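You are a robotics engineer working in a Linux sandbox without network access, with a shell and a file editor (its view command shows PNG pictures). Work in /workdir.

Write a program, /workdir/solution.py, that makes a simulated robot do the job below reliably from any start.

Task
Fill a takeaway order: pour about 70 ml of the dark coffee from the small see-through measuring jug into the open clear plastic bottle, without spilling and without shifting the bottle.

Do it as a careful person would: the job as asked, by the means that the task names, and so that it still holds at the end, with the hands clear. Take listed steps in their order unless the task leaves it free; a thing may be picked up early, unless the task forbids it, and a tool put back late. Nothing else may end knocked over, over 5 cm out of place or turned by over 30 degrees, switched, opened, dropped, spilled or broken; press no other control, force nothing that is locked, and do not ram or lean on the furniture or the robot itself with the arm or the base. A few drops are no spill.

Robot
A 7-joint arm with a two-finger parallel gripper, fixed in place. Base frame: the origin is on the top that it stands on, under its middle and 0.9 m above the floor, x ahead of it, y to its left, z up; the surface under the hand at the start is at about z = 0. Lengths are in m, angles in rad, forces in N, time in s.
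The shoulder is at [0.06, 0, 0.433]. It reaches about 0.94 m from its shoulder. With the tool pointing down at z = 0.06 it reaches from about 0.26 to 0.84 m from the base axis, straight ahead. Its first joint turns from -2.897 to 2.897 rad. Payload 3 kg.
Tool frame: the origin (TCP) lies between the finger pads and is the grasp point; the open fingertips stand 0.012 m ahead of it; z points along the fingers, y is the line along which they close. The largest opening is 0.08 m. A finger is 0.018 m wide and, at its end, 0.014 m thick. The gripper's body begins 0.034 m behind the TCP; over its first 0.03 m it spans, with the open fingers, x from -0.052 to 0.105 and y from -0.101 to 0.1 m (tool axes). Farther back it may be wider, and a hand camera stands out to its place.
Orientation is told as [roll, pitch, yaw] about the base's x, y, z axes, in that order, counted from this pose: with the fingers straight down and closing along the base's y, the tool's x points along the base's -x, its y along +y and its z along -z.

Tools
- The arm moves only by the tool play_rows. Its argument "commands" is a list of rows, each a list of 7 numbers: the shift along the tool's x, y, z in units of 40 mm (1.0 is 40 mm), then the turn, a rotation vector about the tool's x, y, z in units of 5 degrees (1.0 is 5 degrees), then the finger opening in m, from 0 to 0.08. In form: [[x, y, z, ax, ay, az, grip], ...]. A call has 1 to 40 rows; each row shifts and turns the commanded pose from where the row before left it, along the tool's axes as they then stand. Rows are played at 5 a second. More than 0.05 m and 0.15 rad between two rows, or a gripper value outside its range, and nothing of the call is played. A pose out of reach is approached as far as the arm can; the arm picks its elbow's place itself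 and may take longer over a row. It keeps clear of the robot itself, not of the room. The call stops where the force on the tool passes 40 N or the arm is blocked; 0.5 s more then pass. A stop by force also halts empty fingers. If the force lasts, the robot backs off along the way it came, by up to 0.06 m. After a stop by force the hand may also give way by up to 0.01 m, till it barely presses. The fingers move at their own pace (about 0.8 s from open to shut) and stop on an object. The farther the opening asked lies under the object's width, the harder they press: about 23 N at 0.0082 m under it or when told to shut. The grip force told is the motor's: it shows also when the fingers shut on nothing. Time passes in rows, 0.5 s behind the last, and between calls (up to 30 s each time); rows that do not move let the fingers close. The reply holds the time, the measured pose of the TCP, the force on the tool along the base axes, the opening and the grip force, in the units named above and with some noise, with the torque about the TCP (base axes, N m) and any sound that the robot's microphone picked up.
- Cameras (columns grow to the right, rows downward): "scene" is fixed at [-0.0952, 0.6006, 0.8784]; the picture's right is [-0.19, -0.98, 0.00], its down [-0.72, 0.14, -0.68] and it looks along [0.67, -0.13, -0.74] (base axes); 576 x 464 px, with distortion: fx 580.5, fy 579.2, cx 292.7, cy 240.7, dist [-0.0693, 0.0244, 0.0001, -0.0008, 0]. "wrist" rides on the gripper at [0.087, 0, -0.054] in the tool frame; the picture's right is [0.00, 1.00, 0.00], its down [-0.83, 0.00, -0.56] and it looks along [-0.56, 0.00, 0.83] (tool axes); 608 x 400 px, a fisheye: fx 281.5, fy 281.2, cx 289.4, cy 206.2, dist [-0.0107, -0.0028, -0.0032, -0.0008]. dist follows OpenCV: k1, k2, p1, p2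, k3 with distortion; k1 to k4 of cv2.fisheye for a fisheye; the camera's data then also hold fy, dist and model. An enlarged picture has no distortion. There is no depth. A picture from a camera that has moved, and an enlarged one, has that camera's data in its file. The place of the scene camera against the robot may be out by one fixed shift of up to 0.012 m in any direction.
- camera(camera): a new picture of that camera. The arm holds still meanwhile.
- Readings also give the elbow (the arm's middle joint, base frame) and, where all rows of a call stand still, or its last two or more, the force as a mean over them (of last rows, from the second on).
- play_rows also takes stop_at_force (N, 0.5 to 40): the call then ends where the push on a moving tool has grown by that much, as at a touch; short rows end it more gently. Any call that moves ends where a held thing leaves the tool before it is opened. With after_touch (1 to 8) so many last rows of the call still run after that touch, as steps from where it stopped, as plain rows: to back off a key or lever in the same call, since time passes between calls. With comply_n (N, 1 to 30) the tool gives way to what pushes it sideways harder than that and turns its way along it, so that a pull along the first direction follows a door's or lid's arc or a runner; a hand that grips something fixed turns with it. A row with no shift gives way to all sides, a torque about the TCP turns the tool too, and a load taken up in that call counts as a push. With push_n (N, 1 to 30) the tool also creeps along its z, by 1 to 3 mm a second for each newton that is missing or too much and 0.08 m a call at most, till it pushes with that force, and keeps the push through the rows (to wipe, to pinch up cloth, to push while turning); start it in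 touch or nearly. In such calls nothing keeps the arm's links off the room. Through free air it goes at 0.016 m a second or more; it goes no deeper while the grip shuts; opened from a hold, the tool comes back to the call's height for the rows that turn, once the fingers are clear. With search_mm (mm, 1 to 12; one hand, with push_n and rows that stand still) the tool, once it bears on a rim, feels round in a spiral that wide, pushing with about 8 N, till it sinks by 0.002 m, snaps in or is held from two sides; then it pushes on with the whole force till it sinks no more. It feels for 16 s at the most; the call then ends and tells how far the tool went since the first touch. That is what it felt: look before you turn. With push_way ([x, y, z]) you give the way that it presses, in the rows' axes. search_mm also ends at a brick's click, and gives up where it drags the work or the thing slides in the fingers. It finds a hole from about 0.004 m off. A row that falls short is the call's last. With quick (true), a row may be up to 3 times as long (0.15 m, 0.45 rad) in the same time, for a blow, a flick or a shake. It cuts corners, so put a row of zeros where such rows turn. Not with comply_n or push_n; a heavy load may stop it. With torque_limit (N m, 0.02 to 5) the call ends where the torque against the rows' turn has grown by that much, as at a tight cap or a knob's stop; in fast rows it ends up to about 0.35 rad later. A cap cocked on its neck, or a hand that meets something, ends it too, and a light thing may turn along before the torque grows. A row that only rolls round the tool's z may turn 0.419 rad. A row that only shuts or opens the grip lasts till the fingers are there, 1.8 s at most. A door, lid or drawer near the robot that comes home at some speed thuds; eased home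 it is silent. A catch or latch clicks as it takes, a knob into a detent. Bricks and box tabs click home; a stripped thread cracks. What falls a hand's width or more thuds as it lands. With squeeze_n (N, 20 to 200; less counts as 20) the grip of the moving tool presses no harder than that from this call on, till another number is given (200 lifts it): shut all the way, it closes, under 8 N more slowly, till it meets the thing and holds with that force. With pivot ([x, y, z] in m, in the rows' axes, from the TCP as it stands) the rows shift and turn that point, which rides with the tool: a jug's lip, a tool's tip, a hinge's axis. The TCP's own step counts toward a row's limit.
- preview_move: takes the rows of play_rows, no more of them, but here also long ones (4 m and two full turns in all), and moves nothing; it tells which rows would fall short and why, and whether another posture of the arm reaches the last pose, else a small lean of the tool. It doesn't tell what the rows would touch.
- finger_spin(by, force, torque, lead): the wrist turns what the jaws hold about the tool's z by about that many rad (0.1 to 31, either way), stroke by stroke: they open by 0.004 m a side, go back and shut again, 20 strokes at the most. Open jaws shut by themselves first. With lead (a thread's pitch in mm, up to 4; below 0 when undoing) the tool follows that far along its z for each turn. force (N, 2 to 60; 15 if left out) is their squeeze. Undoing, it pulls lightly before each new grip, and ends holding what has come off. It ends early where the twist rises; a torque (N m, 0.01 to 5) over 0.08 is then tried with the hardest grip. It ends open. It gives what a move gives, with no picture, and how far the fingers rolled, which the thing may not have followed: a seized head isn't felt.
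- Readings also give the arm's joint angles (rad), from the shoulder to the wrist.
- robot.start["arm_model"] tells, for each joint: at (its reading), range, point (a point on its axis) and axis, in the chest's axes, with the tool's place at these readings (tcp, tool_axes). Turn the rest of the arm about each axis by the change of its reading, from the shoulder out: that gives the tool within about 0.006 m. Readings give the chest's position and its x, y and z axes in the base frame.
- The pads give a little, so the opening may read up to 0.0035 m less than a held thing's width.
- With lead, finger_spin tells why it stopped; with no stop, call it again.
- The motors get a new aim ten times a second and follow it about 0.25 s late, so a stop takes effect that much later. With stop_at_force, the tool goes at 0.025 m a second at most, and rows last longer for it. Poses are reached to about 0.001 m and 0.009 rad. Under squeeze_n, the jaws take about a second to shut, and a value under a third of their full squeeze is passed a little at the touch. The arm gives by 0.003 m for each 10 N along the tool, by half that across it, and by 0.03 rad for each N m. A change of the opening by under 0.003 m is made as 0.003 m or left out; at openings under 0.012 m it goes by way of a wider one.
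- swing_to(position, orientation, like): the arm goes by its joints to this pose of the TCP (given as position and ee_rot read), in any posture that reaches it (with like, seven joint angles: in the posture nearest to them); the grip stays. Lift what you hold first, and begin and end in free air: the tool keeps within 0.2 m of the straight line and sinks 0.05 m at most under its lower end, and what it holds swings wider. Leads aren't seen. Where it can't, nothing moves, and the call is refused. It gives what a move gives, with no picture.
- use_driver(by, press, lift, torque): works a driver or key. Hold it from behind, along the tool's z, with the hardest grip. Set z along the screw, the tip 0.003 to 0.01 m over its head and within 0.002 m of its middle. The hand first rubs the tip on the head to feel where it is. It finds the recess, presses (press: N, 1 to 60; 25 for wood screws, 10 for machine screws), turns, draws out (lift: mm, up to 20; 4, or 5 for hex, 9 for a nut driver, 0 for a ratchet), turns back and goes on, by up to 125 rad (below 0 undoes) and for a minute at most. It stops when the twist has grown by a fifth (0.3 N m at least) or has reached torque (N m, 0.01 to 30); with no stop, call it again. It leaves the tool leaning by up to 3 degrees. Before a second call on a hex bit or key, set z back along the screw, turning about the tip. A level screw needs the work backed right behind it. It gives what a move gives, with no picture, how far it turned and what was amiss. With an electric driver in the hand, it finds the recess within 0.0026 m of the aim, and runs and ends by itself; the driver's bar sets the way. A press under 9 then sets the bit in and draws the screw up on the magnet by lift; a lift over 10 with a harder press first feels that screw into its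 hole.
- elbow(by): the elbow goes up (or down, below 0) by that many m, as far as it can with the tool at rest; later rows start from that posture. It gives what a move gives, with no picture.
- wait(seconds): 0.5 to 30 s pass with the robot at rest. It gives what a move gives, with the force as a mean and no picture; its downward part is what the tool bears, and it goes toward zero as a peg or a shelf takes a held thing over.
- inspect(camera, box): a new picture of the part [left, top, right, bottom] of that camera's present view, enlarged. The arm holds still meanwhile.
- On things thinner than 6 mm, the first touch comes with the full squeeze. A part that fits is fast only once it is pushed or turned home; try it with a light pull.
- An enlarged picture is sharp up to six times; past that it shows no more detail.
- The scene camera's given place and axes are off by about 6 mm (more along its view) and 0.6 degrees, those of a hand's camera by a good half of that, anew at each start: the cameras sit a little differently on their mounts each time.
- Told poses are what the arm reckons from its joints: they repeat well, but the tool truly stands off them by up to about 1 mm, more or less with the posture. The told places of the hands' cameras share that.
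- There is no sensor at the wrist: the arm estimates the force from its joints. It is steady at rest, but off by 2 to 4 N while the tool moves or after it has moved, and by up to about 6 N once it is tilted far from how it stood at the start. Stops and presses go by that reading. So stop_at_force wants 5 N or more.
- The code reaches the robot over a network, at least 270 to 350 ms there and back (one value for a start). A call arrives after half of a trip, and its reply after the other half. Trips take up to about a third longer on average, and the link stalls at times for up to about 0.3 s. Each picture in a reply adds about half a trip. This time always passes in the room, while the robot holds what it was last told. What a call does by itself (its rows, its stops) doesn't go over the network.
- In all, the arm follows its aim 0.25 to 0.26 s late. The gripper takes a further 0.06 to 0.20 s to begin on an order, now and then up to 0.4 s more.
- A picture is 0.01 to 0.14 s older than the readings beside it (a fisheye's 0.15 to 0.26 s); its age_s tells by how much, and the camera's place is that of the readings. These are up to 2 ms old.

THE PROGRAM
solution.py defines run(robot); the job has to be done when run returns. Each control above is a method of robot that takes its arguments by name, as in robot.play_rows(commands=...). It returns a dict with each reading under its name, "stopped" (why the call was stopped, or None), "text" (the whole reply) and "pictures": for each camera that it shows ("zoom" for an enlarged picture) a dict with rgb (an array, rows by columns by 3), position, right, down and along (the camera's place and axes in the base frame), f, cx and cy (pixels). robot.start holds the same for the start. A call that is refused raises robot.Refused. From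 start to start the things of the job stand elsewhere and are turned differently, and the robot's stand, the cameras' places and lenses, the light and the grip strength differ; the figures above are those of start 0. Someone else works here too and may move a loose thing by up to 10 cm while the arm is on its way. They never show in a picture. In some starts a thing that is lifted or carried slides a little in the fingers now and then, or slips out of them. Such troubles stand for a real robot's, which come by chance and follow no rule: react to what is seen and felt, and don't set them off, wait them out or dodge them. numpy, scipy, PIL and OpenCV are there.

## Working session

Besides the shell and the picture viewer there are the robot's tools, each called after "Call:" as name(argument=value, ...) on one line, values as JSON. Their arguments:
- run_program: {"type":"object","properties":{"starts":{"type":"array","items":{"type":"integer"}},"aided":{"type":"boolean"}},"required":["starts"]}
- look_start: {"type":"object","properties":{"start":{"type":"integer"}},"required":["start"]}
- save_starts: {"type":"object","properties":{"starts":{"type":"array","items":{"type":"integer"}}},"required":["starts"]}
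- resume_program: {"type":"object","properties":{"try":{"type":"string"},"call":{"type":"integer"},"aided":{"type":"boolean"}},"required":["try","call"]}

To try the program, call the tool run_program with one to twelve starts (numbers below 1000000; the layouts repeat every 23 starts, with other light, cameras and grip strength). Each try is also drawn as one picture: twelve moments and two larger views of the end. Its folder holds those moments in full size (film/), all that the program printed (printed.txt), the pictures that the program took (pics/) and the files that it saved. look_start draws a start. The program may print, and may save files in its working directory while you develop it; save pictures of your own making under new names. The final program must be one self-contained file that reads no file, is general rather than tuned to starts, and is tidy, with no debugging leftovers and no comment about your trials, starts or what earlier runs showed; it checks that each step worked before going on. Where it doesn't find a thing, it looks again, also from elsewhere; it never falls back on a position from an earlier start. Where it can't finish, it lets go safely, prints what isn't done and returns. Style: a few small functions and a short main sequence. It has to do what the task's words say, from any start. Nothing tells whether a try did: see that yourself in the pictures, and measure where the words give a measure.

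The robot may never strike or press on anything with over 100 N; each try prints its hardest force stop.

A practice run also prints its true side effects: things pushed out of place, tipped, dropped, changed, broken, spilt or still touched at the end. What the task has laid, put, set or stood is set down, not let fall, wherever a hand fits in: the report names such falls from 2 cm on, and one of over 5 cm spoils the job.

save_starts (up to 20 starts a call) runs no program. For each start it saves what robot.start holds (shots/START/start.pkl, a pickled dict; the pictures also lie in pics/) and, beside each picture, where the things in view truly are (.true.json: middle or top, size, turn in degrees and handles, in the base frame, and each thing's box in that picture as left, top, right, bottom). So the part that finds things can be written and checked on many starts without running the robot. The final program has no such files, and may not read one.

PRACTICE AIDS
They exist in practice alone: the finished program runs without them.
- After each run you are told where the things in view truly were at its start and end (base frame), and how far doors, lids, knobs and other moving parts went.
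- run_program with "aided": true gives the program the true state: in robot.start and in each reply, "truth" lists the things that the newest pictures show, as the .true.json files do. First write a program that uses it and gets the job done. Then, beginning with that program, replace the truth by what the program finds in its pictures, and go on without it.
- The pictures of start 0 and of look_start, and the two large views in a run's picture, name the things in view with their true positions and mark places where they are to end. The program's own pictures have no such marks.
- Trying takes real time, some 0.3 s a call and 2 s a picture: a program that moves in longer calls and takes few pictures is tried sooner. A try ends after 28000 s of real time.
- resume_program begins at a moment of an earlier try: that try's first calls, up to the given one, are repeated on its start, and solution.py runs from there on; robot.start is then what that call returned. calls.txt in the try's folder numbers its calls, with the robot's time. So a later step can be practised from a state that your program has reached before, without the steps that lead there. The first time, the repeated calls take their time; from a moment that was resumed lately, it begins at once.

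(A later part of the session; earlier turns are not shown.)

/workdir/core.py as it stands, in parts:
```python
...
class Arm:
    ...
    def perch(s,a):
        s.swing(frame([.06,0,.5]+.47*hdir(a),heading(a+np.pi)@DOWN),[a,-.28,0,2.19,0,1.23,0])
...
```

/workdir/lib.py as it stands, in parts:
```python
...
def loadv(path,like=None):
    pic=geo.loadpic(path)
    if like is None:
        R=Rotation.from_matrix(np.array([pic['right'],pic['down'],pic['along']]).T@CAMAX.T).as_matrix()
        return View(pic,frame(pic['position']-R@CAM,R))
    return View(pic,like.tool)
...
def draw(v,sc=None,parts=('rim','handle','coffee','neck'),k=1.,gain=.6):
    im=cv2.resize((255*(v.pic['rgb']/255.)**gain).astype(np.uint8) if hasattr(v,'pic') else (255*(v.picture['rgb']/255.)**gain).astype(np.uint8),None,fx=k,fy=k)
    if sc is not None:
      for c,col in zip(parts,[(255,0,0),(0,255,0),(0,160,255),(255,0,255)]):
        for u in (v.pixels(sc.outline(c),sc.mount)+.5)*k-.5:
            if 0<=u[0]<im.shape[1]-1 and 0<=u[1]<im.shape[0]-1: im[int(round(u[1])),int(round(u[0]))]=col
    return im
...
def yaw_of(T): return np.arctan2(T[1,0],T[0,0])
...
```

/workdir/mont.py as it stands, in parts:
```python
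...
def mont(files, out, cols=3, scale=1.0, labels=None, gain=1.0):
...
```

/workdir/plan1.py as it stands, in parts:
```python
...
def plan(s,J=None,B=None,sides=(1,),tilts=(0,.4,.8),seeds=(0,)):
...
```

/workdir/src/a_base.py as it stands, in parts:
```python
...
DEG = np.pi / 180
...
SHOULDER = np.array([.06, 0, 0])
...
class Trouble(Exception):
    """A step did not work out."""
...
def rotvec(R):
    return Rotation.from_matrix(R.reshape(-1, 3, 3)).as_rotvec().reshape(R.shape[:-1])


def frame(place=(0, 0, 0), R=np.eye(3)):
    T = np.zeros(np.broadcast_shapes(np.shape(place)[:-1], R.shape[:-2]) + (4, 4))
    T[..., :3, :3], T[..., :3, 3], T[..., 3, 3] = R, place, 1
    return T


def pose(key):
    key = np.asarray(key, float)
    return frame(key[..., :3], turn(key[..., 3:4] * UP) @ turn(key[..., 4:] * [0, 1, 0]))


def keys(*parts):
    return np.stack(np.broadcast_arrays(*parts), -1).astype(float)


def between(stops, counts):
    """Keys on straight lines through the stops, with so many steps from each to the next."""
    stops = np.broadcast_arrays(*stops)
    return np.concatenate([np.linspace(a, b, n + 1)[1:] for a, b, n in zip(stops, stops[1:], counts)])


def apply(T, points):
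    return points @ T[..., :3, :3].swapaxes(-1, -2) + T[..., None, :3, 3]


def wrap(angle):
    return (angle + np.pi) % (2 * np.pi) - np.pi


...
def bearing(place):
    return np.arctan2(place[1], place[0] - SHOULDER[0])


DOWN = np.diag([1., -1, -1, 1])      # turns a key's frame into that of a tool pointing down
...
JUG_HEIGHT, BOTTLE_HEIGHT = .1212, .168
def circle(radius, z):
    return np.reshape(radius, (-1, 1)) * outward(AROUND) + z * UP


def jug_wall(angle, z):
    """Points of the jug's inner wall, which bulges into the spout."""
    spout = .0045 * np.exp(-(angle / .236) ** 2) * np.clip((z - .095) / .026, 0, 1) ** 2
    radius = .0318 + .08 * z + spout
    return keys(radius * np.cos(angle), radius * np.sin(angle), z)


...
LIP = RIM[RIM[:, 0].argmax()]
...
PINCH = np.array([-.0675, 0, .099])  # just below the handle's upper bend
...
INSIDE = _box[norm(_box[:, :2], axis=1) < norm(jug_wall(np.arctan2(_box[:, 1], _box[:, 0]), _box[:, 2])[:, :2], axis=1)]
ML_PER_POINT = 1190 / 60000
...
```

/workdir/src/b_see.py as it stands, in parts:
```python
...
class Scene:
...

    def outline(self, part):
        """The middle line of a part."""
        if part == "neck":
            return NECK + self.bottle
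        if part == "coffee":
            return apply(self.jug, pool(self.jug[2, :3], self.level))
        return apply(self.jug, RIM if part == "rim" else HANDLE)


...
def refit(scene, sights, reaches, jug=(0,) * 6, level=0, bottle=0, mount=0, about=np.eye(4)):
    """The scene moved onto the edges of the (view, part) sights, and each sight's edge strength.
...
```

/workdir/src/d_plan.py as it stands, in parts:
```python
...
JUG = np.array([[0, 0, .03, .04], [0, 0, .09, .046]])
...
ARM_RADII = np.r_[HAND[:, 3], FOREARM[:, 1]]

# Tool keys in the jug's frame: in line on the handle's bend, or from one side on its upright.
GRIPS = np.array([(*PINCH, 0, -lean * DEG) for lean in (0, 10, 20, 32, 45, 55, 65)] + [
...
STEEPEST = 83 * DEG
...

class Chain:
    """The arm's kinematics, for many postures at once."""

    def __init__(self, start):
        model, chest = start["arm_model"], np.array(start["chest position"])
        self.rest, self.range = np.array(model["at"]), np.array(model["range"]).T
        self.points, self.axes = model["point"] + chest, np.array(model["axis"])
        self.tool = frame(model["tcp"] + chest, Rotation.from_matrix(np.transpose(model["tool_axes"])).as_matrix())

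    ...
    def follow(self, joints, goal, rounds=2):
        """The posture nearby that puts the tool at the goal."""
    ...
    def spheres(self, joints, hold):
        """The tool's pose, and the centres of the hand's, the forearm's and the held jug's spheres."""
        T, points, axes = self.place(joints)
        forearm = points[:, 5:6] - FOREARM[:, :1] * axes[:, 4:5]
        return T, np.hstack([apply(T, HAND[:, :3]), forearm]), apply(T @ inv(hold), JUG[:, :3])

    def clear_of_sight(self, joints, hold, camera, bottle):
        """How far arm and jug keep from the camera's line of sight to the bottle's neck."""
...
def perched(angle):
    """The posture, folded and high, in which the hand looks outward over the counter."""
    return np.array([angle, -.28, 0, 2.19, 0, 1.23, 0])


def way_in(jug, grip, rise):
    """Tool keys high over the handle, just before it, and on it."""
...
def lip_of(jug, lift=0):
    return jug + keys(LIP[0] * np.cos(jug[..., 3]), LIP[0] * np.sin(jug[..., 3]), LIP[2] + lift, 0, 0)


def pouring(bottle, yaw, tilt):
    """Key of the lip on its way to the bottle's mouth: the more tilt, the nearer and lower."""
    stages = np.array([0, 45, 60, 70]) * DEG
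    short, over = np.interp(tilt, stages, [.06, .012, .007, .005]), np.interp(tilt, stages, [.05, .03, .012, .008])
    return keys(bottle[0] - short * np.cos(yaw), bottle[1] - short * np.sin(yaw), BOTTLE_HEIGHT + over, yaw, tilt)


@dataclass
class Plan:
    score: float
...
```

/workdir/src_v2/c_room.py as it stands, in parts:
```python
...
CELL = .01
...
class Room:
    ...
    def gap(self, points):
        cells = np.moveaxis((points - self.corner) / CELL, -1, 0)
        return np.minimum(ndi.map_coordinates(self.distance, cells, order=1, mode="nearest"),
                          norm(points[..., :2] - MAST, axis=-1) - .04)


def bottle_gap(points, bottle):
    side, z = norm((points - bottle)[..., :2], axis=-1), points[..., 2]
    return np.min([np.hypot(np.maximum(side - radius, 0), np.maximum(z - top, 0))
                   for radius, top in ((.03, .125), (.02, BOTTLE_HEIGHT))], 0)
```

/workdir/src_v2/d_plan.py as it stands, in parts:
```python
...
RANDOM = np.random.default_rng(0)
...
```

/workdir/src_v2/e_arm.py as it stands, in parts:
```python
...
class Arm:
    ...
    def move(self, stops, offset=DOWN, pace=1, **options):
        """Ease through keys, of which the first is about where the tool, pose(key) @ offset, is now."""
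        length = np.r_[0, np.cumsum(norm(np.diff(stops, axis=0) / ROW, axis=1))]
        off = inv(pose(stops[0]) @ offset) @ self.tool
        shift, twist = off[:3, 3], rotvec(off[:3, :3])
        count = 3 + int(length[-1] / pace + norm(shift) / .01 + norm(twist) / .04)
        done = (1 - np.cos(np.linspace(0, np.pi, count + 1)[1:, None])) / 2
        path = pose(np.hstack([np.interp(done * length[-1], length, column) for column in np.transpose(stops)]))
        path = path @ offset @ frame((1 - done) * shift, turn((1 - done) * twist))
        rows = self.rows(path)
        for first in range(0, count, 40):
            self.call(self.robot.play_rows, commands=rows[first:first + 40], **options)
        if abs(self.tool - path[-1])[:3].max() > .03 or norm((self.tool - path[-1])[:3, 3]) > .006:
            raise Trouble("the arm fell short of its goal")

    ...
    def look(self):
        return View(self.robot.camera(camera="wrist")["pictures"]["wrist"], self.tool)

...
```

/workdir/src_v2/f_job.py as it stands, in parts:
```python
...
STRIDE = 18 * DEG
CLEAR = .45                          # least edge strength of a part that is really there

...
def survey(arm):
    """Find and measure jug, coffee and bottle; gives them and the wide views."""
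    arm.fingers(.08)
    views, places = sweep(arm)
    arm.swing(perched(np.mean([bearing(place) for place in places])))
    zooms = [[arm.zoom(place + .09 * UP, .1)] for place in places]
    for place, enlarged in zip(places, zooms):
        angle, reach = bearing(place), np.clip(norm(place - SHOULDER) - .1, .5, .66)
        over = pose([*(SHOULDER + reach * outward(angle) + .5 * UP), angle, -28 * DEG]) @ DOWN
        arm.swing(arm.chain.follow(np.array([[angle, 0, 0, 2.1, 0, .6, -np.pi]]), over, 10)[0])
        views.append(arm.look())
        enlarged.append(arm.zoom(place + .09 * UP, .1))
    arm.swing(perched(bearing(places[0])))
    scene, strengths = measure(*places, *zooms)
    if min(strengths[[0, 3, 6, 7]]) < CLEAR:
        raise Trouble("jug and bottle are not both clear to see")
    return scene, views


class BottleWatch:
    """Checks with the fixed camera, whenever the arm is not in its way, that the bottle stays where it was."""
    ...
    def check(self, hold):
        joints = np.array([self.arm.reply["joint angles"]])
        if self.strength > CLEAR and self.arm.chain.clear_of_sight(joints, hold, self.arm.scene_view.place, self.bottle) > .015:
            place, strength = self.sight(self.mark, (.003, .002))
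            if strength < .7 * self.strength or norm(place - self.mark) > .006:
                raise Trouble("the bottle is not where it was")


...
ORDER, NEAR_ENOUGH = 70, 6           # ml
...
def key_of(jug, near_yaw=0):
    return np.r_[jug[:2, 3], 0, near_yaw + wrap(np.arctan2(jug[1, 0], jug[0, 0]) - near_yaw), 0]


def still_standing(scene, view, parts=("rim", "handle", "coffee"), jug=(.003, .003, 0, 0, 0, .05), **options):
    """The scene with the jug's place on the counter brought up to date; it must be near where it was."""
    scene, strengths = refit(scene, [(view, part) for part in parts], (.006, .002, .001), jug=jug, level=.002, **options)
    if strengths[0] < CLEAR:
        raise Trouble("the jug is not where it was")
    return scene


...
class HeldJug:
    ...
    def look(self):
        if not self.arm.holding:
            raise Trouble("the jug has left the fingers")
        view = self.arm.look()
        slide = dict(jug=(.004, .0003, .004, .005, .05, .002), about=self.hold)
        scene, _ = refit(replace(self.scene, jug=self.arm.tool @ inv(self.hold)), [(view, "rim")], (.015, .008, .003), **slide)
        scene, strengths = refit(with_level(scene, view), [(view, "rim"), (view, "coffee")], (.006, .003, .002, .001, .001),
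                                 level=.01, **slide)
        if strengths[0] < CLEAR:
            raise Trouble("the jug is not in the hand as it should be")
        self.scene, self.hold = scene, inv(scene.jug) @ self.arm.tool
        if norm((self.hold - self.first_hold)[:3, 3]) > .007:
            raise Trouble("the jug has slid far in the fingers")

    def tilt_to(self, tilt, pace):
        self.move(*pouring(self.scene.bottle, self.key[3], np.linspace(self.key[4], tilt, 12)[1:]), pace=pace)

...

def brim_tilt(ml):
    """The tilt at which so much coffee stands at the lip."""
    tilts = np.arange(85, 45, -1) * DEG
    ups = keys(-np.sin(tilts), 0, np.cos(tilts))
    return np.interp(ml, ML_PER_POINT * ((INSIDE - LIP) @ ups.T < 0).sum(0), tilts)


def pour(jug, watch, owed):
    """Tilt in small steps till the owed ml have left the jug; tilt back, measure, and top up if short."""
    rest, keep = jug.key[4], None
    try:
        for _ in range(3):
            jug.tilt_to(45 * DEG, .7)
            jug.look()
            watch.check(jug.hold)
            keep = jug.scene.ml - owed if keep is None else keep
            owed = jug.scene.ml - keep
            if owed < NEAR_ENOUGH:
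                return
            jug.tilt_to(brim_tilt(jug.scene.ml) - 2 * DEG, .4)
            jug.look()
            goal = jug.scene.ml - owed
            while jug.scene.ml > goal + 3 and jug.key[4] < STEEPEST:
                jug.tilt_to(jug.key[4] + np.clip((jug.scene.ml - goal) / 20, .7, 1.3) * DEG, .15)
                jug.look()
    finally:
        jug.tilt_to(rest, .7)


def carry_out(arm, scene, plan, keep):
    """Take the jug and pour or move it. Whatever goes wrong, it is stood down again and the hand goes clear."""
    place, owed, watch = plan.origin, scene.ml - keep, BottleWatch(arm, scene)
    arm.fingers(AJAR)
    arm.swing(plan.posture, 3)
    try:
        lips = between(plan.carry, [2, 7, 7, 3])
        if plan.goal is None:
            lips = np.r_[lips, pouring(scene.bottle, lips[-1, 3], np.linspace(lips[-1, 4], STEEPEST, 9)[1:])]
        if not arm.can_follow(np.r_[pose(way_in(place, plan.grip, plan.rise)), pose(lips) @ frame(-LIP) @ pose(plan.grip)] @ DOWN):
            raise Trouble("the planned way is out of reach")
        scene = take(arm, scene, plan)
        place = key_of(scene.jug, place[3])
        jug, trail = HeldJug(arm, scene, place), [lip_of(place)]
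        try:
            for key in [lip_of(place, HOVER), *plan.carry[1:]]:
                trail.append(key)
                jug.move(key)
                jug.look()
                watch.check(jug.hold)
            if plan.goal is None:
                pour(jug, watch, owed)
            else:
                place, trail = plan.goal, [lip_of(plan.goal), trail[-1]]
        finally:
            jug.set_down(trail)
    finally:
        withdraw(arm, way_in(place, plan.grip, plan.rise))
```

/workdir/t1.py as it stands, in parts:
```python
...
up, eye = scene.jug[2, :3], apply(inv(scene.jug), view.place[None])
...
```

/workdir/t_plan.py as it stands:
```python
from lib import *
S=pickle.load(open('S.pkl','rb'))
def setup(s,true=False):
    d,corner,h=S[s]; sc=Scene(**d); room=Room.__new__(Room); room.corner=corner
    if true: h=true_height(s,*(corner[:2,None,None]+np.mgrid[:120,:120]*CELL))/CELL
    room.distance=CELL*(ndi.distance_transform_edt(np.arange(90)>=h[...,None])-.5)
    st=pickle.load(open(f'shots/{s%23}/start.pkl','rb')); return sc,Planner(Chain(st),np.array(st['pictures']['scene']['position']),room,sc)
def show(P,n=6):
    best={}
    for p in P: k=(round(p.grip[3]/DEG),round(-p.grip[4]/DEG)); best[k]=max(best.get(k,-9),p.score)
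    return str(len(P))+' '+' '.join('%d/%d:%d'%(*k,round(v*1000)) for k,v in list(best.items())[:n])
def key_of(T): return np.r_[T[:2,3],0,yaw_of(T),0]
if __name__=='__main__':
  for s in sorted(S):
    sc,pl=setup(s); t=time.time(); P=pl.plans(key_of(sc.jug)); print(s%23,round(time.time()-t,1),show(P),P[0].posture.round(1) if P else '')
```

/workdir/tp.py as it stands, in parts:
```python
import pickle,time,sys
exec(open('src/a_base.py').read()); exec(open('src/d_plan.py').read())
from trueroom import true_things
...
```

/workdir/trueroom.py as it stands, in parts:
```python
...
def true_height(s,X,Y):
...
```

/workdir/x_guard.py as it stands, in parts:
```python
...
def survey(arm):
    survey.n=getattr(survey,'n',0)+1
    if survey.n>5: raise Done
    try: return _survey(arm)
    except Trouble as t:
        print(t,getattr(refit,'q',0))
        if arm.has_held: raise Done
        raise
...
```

```bash
cd /workdir && python - <<'E'
p='src/b_see.py'; s=open(p).read()
s=s.replace('''    def outline(self, part):''','''    def with_jug(self, jug):
        """The scene with the jug in another pose, holding as much."""
        return replace(self, jug=jug, level=np.sort(INSIDE @ jug[2, :3])[min(int(self.ml / ML_PER_POINT), len(INSIDE) - 1)])

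    def outline(self, part):''')
open(p,'w').write(s)
p='src/f_job.py'; s=open(p).read()
s=s.replace("CLEAR = .45  ","CLEAR = .4   ").replace("strengths[[0, 3, 6, 7]]","strengths[[0, 2, 4, 5]]")
s=s.replace("jug=(.003, .003, 0, 0, 0, .05), **options","jug=(.004, .004, 0, 0, 0, .08), **options").replace("(.006, .002, .001), jug=jug","(.008, .002, .001), jug=jug")
a=s.index("        view = self.arm.look()\n        slide"); b=s.index("    def tilt_to")
s=s[:a]+'''        view, expected = self.arm.look(), self.arm.tool @ inv(self.hold)
        scene, strengths = refit(self.scene.with_jug(expected), [(view, "rim"), (view, "coffee")], (.02, .01, .004, .001),
                                 jug=(.01, .0005, .01, .03, .12, .03), level=.008, about=self.hold)
        if min(strengths) < CLEAR:
            raise Trouble("the jug is not in the hand as it should be")
        self.scene, running = scene, self.key[4] > 50 * DEG       # running coffee blurs the measure
        if not running or apart(expected @ frame(LIP), scene.jug @ frame(LIP), .0025, 3 * DEG):
            self.hold = inv(scene.jug) @ self.arm.tool
        if apart(self.hold, self.first_hold, .007, 8 * DEG):
            raise Trouble("the jug has slid far in the fingers")

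'''+s[b:]
a=s.index("def pour(jug"); b=s.index("def carry_out")
s=s[:a]+'''def pour(jug, watch, keep):
    """Tilt in small steps till keep ml are left in the jug; tilt back, measure, and top up if short."""
    rest, goal = jug.key[4], .96 * keep - 8       # running coffee hugs the wall, and shows as less
    try:
        for _ in range(3):
            jug.tilt_to(45 * DEG, .7)
            jug.look()
            watch.check(jug.hold)
            if jug.scene.ml + 3 < keep + NEAR_ENOUGH:
                return
            jug.tilt_to(brim_tilt(jug.scene.ml), .4)
            jug.look()
            while jug.scene.ml > goal + 2.5 and jug.key[4] < STEEPEST:
                jug.tilt_to(jug.key[4] + np.clip((jug.scene.ml - goal) / 20, .7, 1.3) * DEG, .15)
                jug.look()
    finally:
        jug.tilt_to(rest, .7)


'''+s[b:]
s=s.replace("    place, owed, watch = plan.origin, scene.ml - keep, BottleWatch(arm, scene)\n","    place, watch = plan.origin, BottleWatch(arm, scene)\n").replace("pour(jug, watch, owed)","pour(jug, watch, keep)")
open(p,'w').write(s)
p='src/a_base.py'; s=open(p).read()
s=s.replace('''def wrap(angle):''','''def apart(a, b, distance, angle):
    """Whether two poses differ by more than the distance or the angle."""
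    return norm((a - b)[:3, 3]) > distance or norm(rotvec(a[:3, :3].T @ b[:3, :3])) > angle


def wrap(angle):''')
open(p,'w').write(s)
p='src/e_arm.py'; s=open(p).read()
s=s.replace("if abs(self.tool - path[-1])[:3].max() > .03 or norm((self.tool - path[-1])[:3, 3]) > .006:","if apart(self.tool, path[-1], .006, .035):")
open(p,'w').write(s)
E
sed -i 's/survey.n>5/survey.n>7/' x_guard.py; ./mk.sh x_log.py x_guard.py
cat > v_lay.py <<'E'
from t_plan import *
ims=[];lab=[]
for s in sorted(S):
    if str(s%23) not in sys.argv[1:]: continue
    d,corner,h=S[s]; sc=Scene(**d); X,Y=corner[:2,None,None]+np.mgrid[:120,:120]*CELL; T=true_height(s,X,Y); k=6
    im=cv2.applyColorMap((np.clip(h/50,0,1)*255).astype(np.uint8),cv2.COLORMAP_TURBO)[...,::-1]
    im=cv2.resize(im,None,fx=k,fy=k,interpolation=cv2.INTER_NEAREST); Tb=cv2.resize(T,None,fx=k,fy=k,interpolation=cv2.INTER_NEAREST)
    im[(ndi.maximum_filter(Tb,2)!=ndi.minimum_filter(Tb,2))]=255
    px=lambda p:tuple(int(a) for a in(((p[:2]-corner[:2])/CELL+.5)*k)[::-1])
    cv2.circle(im,px(sc.jug[:3,3]),int(.043*100*k),(0,255,0),1); cv2.circle(im,px(sc.bottle),int(3*k),(255,0,255),2); cv2.line(im,*[px(p) for p in apply(sc.jug,np.array([[-.043,0,0],[-.073,0,0]]))],(0,255,0),4); cv2.circle(im,px(SHOULDER),5,(255,255,255),-1)
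    ims.append(im[::-1,::-1][100:-100,100:-20].copy()); lab.append(str(s%23))
mont(ims,'viz/a.png',3,scale=.85,labels=lab)
E
python v_lay.py 3 6 10 22 16 14
```

```text
943 solution.py
```

View /workdir/viz/a.png

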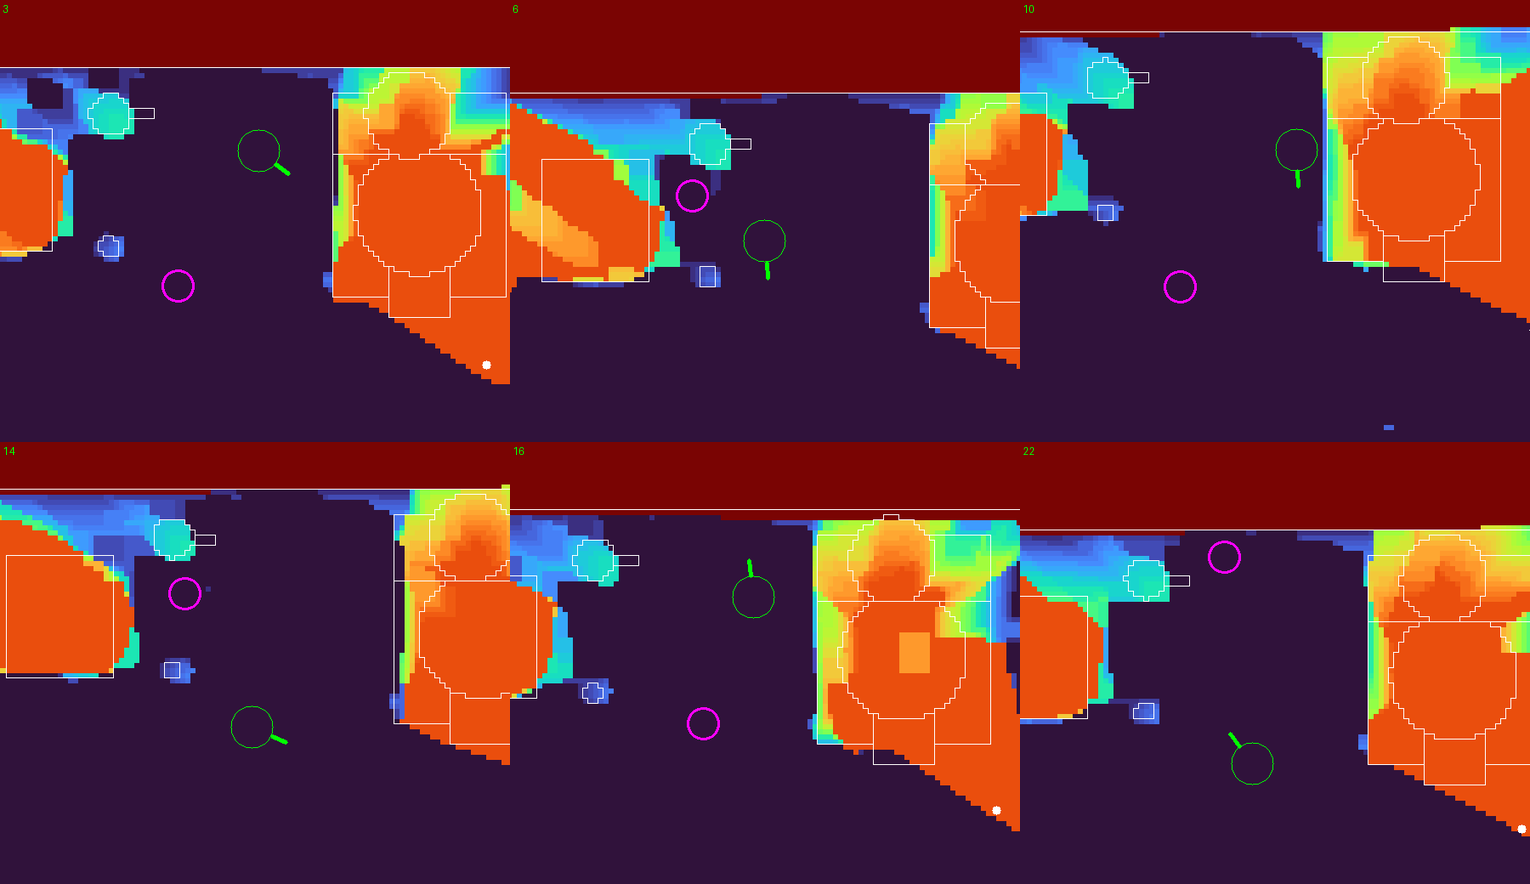

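```bash
cd /workdir && for r in 020_start70 021_start70; do echo $r; cat runs/$r/printed.txt | cut -c1-200 | head -30; ls runs/$r/pics | tail -12 | tr '\n' ' '; done; cat x_lift.py | head -40
```

```text
020_start70
62.5 0.1243 0.0099 -2.3 [([0.365, 0.608, 0.086], 0)] None
63.7 0.1336 0.0099 -2.0 [([0.365, 0.608, 0.095], 0)] None
64.9 0.1445 0.0099 -3.2 [([0.365, 0.608, 0.106], 0)] None
66.2 0.1543 0.0099 -2.1 [([0.364, 0.608, 0.116], 0)] None
67.4 0.1645 0.0099 -2.8 [([0.364, 0.609, 0.126], 0)] None
68.6 0.1737 0.0099 -2.7 [([0.365, 0.609, 0.136], 0)] None
69.9 0.1843 0.0099 -2.1 [([0.365, 0.609, 0.146], 0)] None
71.1 0.1939 0.0099 -3.1 [([0.365, 0.609, 0.156], 0)] None
72.4 0.2037 0.0 -0.5 [([0.344, 0.672, 0.061], 0)] stopped in row 2: the held thing left the tool; the commanded pose is now the measured one
048_zoom.json 048_zoom.png 021_start70
57.0 0.117 0.0044 -1.9 [([0.36, 0.61, 0.069], 4)] None
58.2 0.1278 0.0044 -1.6 [([0.361, 0.61, 0.079], 4)] None
59.4 0.1378 0.0044 -3.2 [([0.361, 0.609, 0.09], 4)] None
60.7 0.1476 0.0044 -1.6 [([0.361, 0.61, 0.099], 4)] None
61.9 0.1575 0.0044 -2.1 [([0.361, 0.609, 0.109], 4)] None
63.2 0.1679 0.0044 -2.5 [([0.362, 0.609, 0.119], 4)] None
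64.4 0.177 0.0044 -1.8 [([0.362, 0.609, 0.129], 4)] None
65.7 0.1875 0.0044 -2.3 [([0.361, 0.609, 0.139], 4)] None
66.9 0.1978 0.0044 -1.5 [([0.362, 0.609, 0.149], 4)] None
68.1 0.2078 0.0109 -1.6 [([0.348, 0.618, 0.147], 22)] None
69.3 0.2183 0.0044 -2.1 [([0.362, 0.609, 0.159], 4)] None
70.6 0.2273 0.0044 -1.6 [([0.362, 0.609, 0.168], 4)] None
71.9 0.2374 0.0044 -2.7 [([0.363, 0.609, 0.178], 4)] None
73.1 0.2485 0.0044 -2.9 [([0.362, 0.608, 0.189], 4)] None
74.3 0.2583 0.0044 -2.0 [([0.363, 0.608, 0.199], 4)] None
75.5 0.268 0.0044 -1.6 [([0.363, 0.608, 0.209], 4)] None
76.8 0.2786 0.0044 -3.3 [([0.363, 0.609, 0.219], 4)] None
78.0 0.2879 0.0044 -2.2 [([0.363, 0.608, 0.229], 4)] None
79.2 0.2982 0.0044 -2.4 [([0.363, 0.608, 0.239], 4)] None
80.5 0.3076 0.0044 -1.7 [([0.364, 0.608, 0.248], 4)] None
030_zoom.json 030_zoom.png 041_wrist.json 041_wrist.png 066_wrist.json 066_wrist.png def run(robot):
    arm=Arm.__new__(Arm); arm.robot,arm.opening,arm.has_held=robot,.024,False; arm.chain=Chain(START0)
    arm.fingers(.024)
    here=np.array([0.3704, 0.5917, 0.0, -1.2854, 0.0]); p=-140*DEG
    grip=np.array([.0414*np.cos(p),.0414*np.sin(p),.108,p+90*DEG,0])
    arm.swing([1.121, 0.494, 0.033, 1.678, -0.019, 0.97, 0.176],3)
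    way=way_in(here,grip,.168); arm.move(way[:2]); arm.move(way[1:],pace=.4); arm.fingers(0); arm.look()
    R=arm.tool[:3,:3]
    for k in range(20):
        d=R.T@[0,0,.005]/.04
        r=robot.play_rows(commands=[[*d,0,0,0,0]]*2)
        j=[t for t in r['truth'] if 'jug' in t['name']]
        print(r['time_s'],r['position'][2],r['grip_width'],r['force'][2],[(t['centre'],t['tilt']) for t in j],r['stopped'])
        if r['stopped']: break
    arm.look()
```

```bash
cd /workdir && python - <<'E'
from lib import *
ims=[draw(loadv('runs/021_start70/pics/%s_wrist.png'%n)) for n in ('041','066')]; mont(ims,'viz/a.png',2,scale=1)
E
```

```text
(no output)
```

View /workdir/viz/a.png

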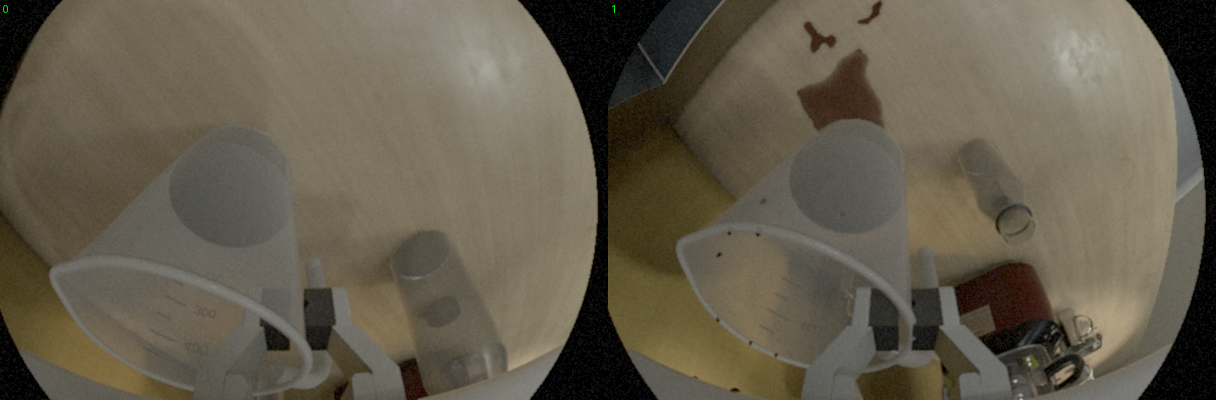

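```bash
cd /workdir && python - <<'E'
p='src/d_plan.py'; s=open(p).read()
a=s.index("# Tool keys in the jug's frame"); b=s.index("class Chain")
s=s[:a]+'''# Tool keys in the jug's frame: from one side on the handle's upright, or in line on its bend;
# and, only for moving the jug where its handle is out of reach, on the rim.
HANDLE_GRIPS = np.array([(-.069, 0, .087, -28 * DEG, -lean * DEG) for lean in (35, 50, 65)]
                        + [(*PINCH, 0, -lean * DEG) for lean in (65, 55, 50, 45, 38, 32, 26, 20, 10, 0)]
                        + [(-.069, 0, .087, 28 * DEG, -lean * DEG) for lean in (35, 50, 65)])
RIM_GRIPS = np.array([(*jug_wall(angle, .108), angle + side, 0)
                      for side in (-np.pi / 2, np.pi / 2) for angle in np.r_[-135:-30:20, 35:140:20] * DEG])
LEAST_MARGIN, AMPLE_MARGIN = .002, .035
HOVER = .015                         # height at which the hold is checked after lifting and before setting down


'''+s[b:]
a=s.index("@dataclass\nclass Plan")
s=s[:a]+'''def brim_tilt(ml):
    """The tilt at which so much coffee stands at the lip."""
    tilts = np.arange(85, 45, -1) * DEG
    ups = keys(-np.sin(tilts), 0, np.cos(tilts))
    return np.interp(ml, ML_PER_POINT * ((INSIDE - LIP) @ ups.T < 0).sum(0), tilts)


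@dataclass
class Plan:
    score: float
    margin: float            # the least room on the way
    origin: np.ndarray       # key of the jug
    grip: np.ndarray
    rise: float
    posture: np.ndarray      # joints at the start of the way in
    carry: np.ndarray        # keys of the lip, from just over the counter to the bottle or to the goal
    goal: np.ndarray         # key of the jug where it is to be stood; None for pouring


class Planner:
    """Breeds thousands of grips, postures and ways, and keeps the best."""

    def __init__(self, chain, camera, room, scene, steepest):
        self.chain, self.camera, self.room, self.bottle, self.steepest = chain, camera, room, scene.bottle, steepest
        self.rest, self.cutoff = perched(bearing(scene.jug[:3, 3])), 0

    def margin(self, joints, floor=0, goal=None, hold=np.eye(4), slack=None):
        """How clear postures are of things, joint limits and full stretch, if they reach the goal."""
        T, arm, jug = self.chain.spheres(joints, hold)
        gaps = np.min([self.room.gap(arm), bottle_gap(arm, self.bottle), arm[..., 2] - floor], 0)
        bends = np.c_[joints - self.chain.range[0], self.chain.range[1] - joints, joints[:, 3] - .55, 2.6 - joints[:, 5]]
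        margins = [gaps - ARM_RADII, .12 * bends - .005]
        if goal is not None:
            margins.append(.06 - 20 * abs(T - goal)[:, :3].max(2))
        if slack is not None:
            margins.append(np.minimum(self.room.gap(jug), bottle_gap(jug, self.bottle) + slack) - JUG[:, 3] + .005)
        return np.hstack(margins).min(1)

    def racing(self, margin):
        """The plans still worth following. The others lose a little at each step, so the sooner out, the worse."""
        margin[margin <= self.cutoff] -= .0002
        return np.flatnonzero(margin > self.cutoff)

    def swing(self, joints, margin):
        """Lower the margins to those of going by the joints between these postures and the perch."""
        for posture in np.linspace(joints, self.rest, 14)[:-2]:
            if len(i := self.racing(margin)):
                margin[i] = self.margin(posture[i], floor=BOTTLE_HEIGHT).clip(self.cutoff, margin[i])

    def rehearse(self, joints, margin, path, hold=None, slack=None):
        """Take the postures along keys of the tool, or with a hold, of the jug's lip, and lower the margins."""
        for key in path:
            if len(i := self.racing(margin)):
                offset = DOWN if hold is None else hold[i]
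                goal = pose(key[i]) @ (offset if hold is None else frame(-LIP) @ offset)
                before, joints[i] = joints[i], self.chain.follow(joints[i], goal)
                smooth = .07 - .15 * abs(joints[i] - before).max(1)
                margin[i] = np.minimum(smooth, self.margin(joints[i], 0, goal, offset, slack)).clip(self.cutoff, margin[i])

    def rate(self, genes, here, goal, roam):
        """The fields of a plan for each row of genes, which are numbers between 0 and 1."""
        def gene(low=0, high=1, unused=iter(genes.T)):
            return low + (high - low) * next(unused)

        origin = here + roam * keys(*(gene() * (self.bottle - here[:3])[:2, None] + [gene(-.07, .07), gene(-.07, .07)]),
                                    0, gene(-np.pi, np.pi), 0)
        grips = HANDLE_GRIPS if goal is None else np.r_[HANDLE_GRIPS, RIM_GRIPS]
        grip, rise, swivel = grips[gene(0, len(grips) - .001).astype(int)], gene(.08, .22), gene(-1.4, 1.4)
        way, hold = way_in(origin, grip, rise), pose(grip) @ DOWN
        seeds = keys(self.rest[0] - swivel, .3, swivel, 1.6, gene(-2.8, 2.8), 1.23, gene(-3.6, 2))
        posture = self.chain.follow(seeds, pose(way[0]) @ DOWN, 20)
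        joints, margin = posture.copy(), np.full(len(genes), AMPLE_MARGIN)
        self.swing(posture, margin)
        self.rehearse(joints, margin, between(way, [6, 2]))

        yaw, lift = origin[:, 3] + gene(-4, 4), .02 + .18 * gene() ** 3
        if goal is None:
            last = pouring(self.bottle, yaw, gene(0, 35 * DEG))
            across = keys(*pouring(self.bottle, yaw, 0).T[:2], LIP[2] + lift, yaw, gene() * last[:, 4])
        else:
            stood = keys(*goal[:3], yaw + wrap(goal[3] - yaw), 0)
            across, last = lip_of(stood, lift), lip_of(stood, HOVER)
        detour = gene()[:, None] * keys(gene(-.15, .15), gene(-.15, .15), .1 * gene() ** 3, gene(-.8, .8), .35 * gene() ** 2)
        middle = (lip_of(origin, lift) + across) / 2 + detour
        carry = np.array([lip_of(origin, HOVER), lip_of(origin, lift), middle, across, last])
        self.rehearse(joints, margin, between(carry, [4, 14, 14, 6]), hold, slack=0)

        cost = .001 * (abs(posture - self.rest).max(1) + abs(joints - posture).max(1) + norm(detour, axis=1))
        cost += .12 * (carry[1:4, :, 2].mean(0) - carry[0, :, 2]) + .004 * carry[2:4, :, 4].sum(0)
        cost += .01 * norm((origin - here)[:, :2], axis=1) + .004 * (grip[:, 0] > -.05)
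        if goal is None:
            sight = self.chain.clear_of_sight(joints, hold, self.camera, self.bottle)
            cost += .03 * grip[:, 3] ** 2 + .015 * (grip[:, 4] + 38 * DEG) ** 2 + .05 * (.03 - sight.clip(-.07, .03))
            tilts = np.linspace(last[:, 4], self.steepest, 14)
            self.rehearse(joints, margin, pouring(self.bottle, yaw, tilts), hold, slack=1)
        else:
            self.rehearse(joints, margin, between(way_in(stood, grip, rise)[::-1], [2, 6]))
            self.swing(joints, margin)
        score = margin - .6 * np.maximum(margin - .015, 0) - cost * np.where(margin > self.cutoff, 1, .01)
        score -= .03 * (margin <= max(LEAST_MARGIN, self.cutoff)) + .05 * (margin <= self.cutoff)
        return score, margin, origin, grip, rise, posture, carry.swapaxes(0, 1), [None] * len(genes) if goal is None else stood

    def best(self, here, goal=None, roam=0):
        """The best plan to take the jug here (if it may roam: anywhere near) and to pour, or to stand it at the goal."""
        genes, self.cutoff = RANDOM.random((6000, 20)), -.015
        for parents, spread in (400, 1), (150, .4), (60, .2), (30, .1), (15, .05), (1, 0):
            fields = self.rate(genes, here, goal, roam)
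            order = np.argsort(-fields[0])[:parents]
            self.cutoff = max(self.cutoff, min(fields[1][order].min() - .005, LEAST_MARGIN))
            children = RANDOM.choice(genes[order], 1500)
            children += spread * RANDOM.normal(size=children.shape) * (RANDOM.random(children.shape) < .3)
            genes = np.r_[genes[order], 1 - abs(children % 2 - 1)]
        return Plan(*(field[order[0]] for field in fields))

    def towards_pouring(self, here):
        """The best plan to pour at once; if that is cramped, one to stand the jug where pouring is easier."""
        plan = self.best(here)
        if plan.score < .006:
            later = self.best(here, roam=1)
            if later.score > plan.score + .005:
                first = self.best(here, later.origin)
                if first.score > plan.score:
                    return first
        return plan
'''
open(p,'w').write(s)
p='t_plan.py'; s=open(p).read()
s=s.replace("room,sc)","room,sc,brim_tilt(sc.ml-70)+5*DEG)"); s=s[:s.index('def show')]+'''def key_of(T): return np.r_[T[:2,3],0,yaw_of(T),0]
def d(p): return '%s%s%d/%d s%.0f m%.0f'%('P' if p.goal is None else 'M','rim' if p.grip[0]>-.05 else '',round(p.grip[3]/DEG),round(-p.grip[4]/DEG),p.score*1000,p.margin*1000)+' h%.0f'%(100*(p.carry[1:4,2].max()-.121))
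if __name__=='__main__':
  for s in sorted(S):
    if len(sys.argv)>1 and str(s%23) not in sys.argv[1:]: continue
    sc,pl=setup(s); t=time.time(); here=key_of(sc.jug); p=pl.best(here); line='%2d %.0fs '%(s%23,time.time()-t)+d(p)
    if p.score<.006:
        l=pl.best(here,roam=1); f=pl.best(here,l.origin); line+=' || later '+d(l)+' by %.2f m %.0f deg'%(norm((l.origin-here)[:2]),(l.origin[3]-here[3])/DEG)+' | first '+d(f)
    print(line,flush=True)
'''
open(p,'w').write(s)
p='src/f_job.py'; s=open(p).read()
a=s.index("def brim_tilt"); b=s.index("def pour(jug"); s=s[:a]+s[b:]; open(p,'w').write(s)
E
export OMP_NUM_THREADS=1; (python t_plan.py 0 1 2 3 4 5 6 7 8 9 10 > o1.txt 2>&1 & python t_plan.py 11 12 13 14 15 16 17 18 19 20 21 22 > o2.txt 2>&1; wait); cat o1.txt o2.txt
```

```text
 0 6s P28/50 s8 m25 h2
 1 6s P0/10 s7 m20 h2
 2 7s P0/45 s14 m25 h2
 3 3s P0/20 s-97 m-17 h6 || later P0/38 s19 m35 h3 by 0.19 m 112 deg | first Mrim125/0 s13 m29 h3
 4 8s P0/38 s21 m35 h2
 5 6s P0/20 s18 m35 h3
 6 7s P28/65 s-6 m10 h4 || later P28/65 s-11 m9 h6 by 0.06 m -57 deg | first M0/32 s21 m35 h2
 7 6s P-28/35 s-54 m-11 h2 || later P0/65 s16 m35 h2 by 0.02 m -48 deg | first Mrim225/0 s17 m35 h2
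 8 6s P0/55 s12 m19 h2
 9 7s P0/26 s14 m24 h3
10 2s P-28/50 s-105 m-25 h2 || later P0/32 s18 m35 h2 by 0.13 m -143 deg | first Mrim5/0 s-52 m-12 h3
11 6s P0/10 s11 m22 h2
12 6s P-28/35 s12 m35 h2
13 9s P0/55 s19 m35 h2
14 6s P-28/65 s3 m20 h3 || later P28/50 s0 m35 h10 by 0.03 m -119 deg | first M-28/35 s20 m35 h2
15 6s P0/10 s10 m26 h4
16 4s P0/0 s3 m12 h2 || later P0/26 s17 m34 h2 by 0.06 m 76 deg | first M0/0 s9 m12 h2
17 7s P0/32 s20 m35 h2
18 6s P0/10 s-1 m10 h2 || later P0/45 s20 m35 h2 by 0.00 m 91 deg | first Mrim-45/0 s16 m35 h2
19 7s P0/45 s9 m22 h3
20 3s P0/10 s-96 m-16 h2 || later P28/50 s12 m35 h2 by 0.06 m -159 deg | first Mrim165/0 s16 m35 h2
21 6s P0/50 s19 m35 h2
22 7s P-28/65 s-21 m9 h14 || later P28/65 s-12 m2 h3 by 0.02 m 109 deg | first M0/10 s21 m35 h2
```

```bash
cd /workdir && python - <<'E'
p='src/d_plan.py'; s=open(p).read()
s=s.replace("LEAST_MARGIN, AMPLE_MARGIN = .002, .035","HOPELESS, LEAST_MARGIN, AMPLE_MARGIN = -.015, .002, .035")
s=s.replace('''    def __init__(self, chain, camera, room, scene, steepest):
        self.chain, self.camera, self.room, self.bottle, self.steepest = chain, camera, room, scene.bottle, steepest
        self.rest, self.cutoff = perched(bearing(scene.jug[:3, 3])), 0
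''','''    def __init__(self, chain, camera, room, scene, steepest, home):
        self.chain, self.camera, self.room, self.bottle, self.steepest = chain, camera, room, scene.bottle, steepest
        self.rest, self.stands = perched(bearing(scene.jug[:3, 3])), (scene.jug[:2, 3], home[:2])
''')
s=s.replace('''            margins.append(np.minimum(self.room.gap(jug), bottle_gap(jug, self.bottle) + slack) - JUG[:, 3] + .005)
''','''            away = np.min([norm(jug[..., :2] - stand, axis=-1) for stand in self.stands], 0)
            trust = np.maximum(.03 - .5 * away, .005)       # the jug fits where it has stood
            margins.append(np.minimum(self.room.gap(jug), bottle_gap(jug, self.bottle) + slack) - JUG[:, 3] + trust)
''')
s=s.replace("self.cutoff","HOPELESS")
a=s.index("        score = margin - .6"); b=s.index("    def towards_pouring")
s=s[:a]+'''        score = np.interp(margin, [-.1, HOPELESS, 0, .015, .035], [-1, -.1, -.01, .015, .023]) - cost.clip(0, .05)
        return score, margin, origin, grip, rise, posture, carry.swapaxes(0, 1), [None] * len(genes) if goal is None else stood

    def best(self, here, goal=None, roam=0):
        """The best plan to take the jug here (if it may roam: anywhere near) and to pour, or to stand it at the goal."""
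        genes = RANDOM.random((8000, 20))
        for spread in (1, .6, .4, .25, .15, .1, .06, .03, .02):
            fields = self.rate(genes, here, goal, roam)
            order = np.argsort(-fields[0])[:int(400 * spread)]
            children = RANDOM.choice(genes[order], 1200)
            children += spread * RANDOM.normal(size=children.shape) * (RANDOM.random(children.shape) < .3)
            genes = np.r_[genes[order], 1 - abs(children % 2 - 1)]
        return Plan(*(field[order[0]] for field in fields))

'''+s[b:]
open(p,'w').write(s)
p='t_plan.py'; s=open(p).read()
s=s.replace("+5*DEG)","+5*DEG,sc.jug[:3,3])").replace("    sc,pl=setup(s); t=","    for rep in range(int(os.environ.get('REP',1))): one(s)\n@@").split('@@')[0]
s=s.replace("if __name__","""def one(s):
    sc,pl=setup(s,bool(os.environ.get('TRUE'))); t=time.time(); here=key_of(sc.jug); p=pl.best(here); line='%2d %.0fs '%(s%23,time.time()-t)+d(p)
    if p.score<.008:
        l=pl.best(here,roam=1); f=pl.best(here,l.origin); line+=' || later '+d(l)+' by %.2f m %.0f deg'%(norm((l.origin-here)[:2]),(l.origin[3]-here[3])/DEG)+' | first '+d(f)
    print(line,flush=True)
if __name__""")
open(p,'w').write(s)
E
export OMP_NUM_THREADS=1 REP=2; (python t_plan.py 0 1 3 6 7 10 > o1.txt 2>&1 & python t_plan.py 14 16 18 20 22 > o2.txt 2>&1; wait); cat o1.txt o2.txt
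```

```text
 0 8s P28/50 s8 m25 h2
 0 8s P28/50 s8 m25 h2
 1 8s P0/10 s8 m20 h2
 1 9s P0/10 s9 m20 h4
 3 5s P0/20 s-127 m-17 h2 || later P0/32 s19 m35 h2 by 0.15 m 86 deg | first Mrim145/0 s16 m35 h2
 3 5s P0/20 s-126 m-17 h2 || later P0/32 s19 m35 h2 by 0.04 m -167 deg | first Mrim205/0 s7 m16 h2
 6 12s P28/65 s-9 m9 h2 || later P28/65 s-9 m9 h2 by 0.07 m -20 deg | first M28/50 s20 m33 h2
 6 11s P28/65 s-8 m10 h2 || later P0/65 s-108 m-15 h2 by 0.01 m 22 deg | first M-28/35 s21 m35 h2
 7 9s P-28/35 s-89 m-11 h7 || later P0/65 s17 m35 h2 by 0.03 m -60 deg | first Mrim225/0 s17 m35 h2
 7 8s P-28/35 s-85 m-11 h2 || later P0/65 s16 m35 h2 by 0.09 m -46 deg | first Mrim225/0 s17 m35 h2
10 3s P-28/50 s-220 m-25 h2 || later P0/32 s19 m35 h2 by 0.20 m 168 deg | first Mrim145/0 s-25 m-1 h2
10 3s P-28/50 s-220 m-25 h2 || later P0/38 s19 m35 h2 by 0.07 m -27 deg | first Mrim185/0 s-40 m-4 h2
14 8s P-28/65 s3 m20 h2 || later P-28/65 s4 m26 h2 by 0.02 m -21 deg | first M-28/35 s21 m35 h2
14 9s P-28/65 s6 m32 h2 || later P-28/65 s4 m25 h3 by 0.02 m -28 deg | first M-28/35 s21 m35 h2
16 8s P0/0 s1 m12 h2 || later P0/32 s19 m35 h2 by 0.13 m 28 deg | first Mrim-205/0 s13 m30 h2
16 7s P0/0 s-1 m12 h3 || later P0/32 s19 m35 h2 by 0.13 m 38 deg | first Mrim-25/0 s13 m26 h2
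18 10s P0/20 s-10 m4 h2 || later P0/50 s21 m35 h2 by 0.01 m 127 deg | first Mrim-45/0 s15 m35 h2
18 10s P0/10 s-1 m11 h3 || later P0/50 s21 m35 h2 by 0.01 m 121 deg | first Mrim-45/0 s15 m35 h2
20 5s P0/10 s-119 m-16 h2 || later P28/50 s12 m35 h2 by 0.02 m -171 deg | first Mrim205/0 s15 m35 h2
20 6s P0/10 s-119 m-16 h2 || later P28/50 s12 m35 h2 by 0.02 m -148 deg | first Mrim165/0 s16 m35 h2
22 10s P0/50 s-107 m-15 h2 || later P28/65 s-19 m3 h2 by 0.06 m 99 deg | first M0/10 s21 m35 h2
22 10s P0/50 s-107 m-15 h2 || later P-28/65 s-17 m6 h2 by 0.29 m 152 deg | first M-28/35 s20 m35 h2
```

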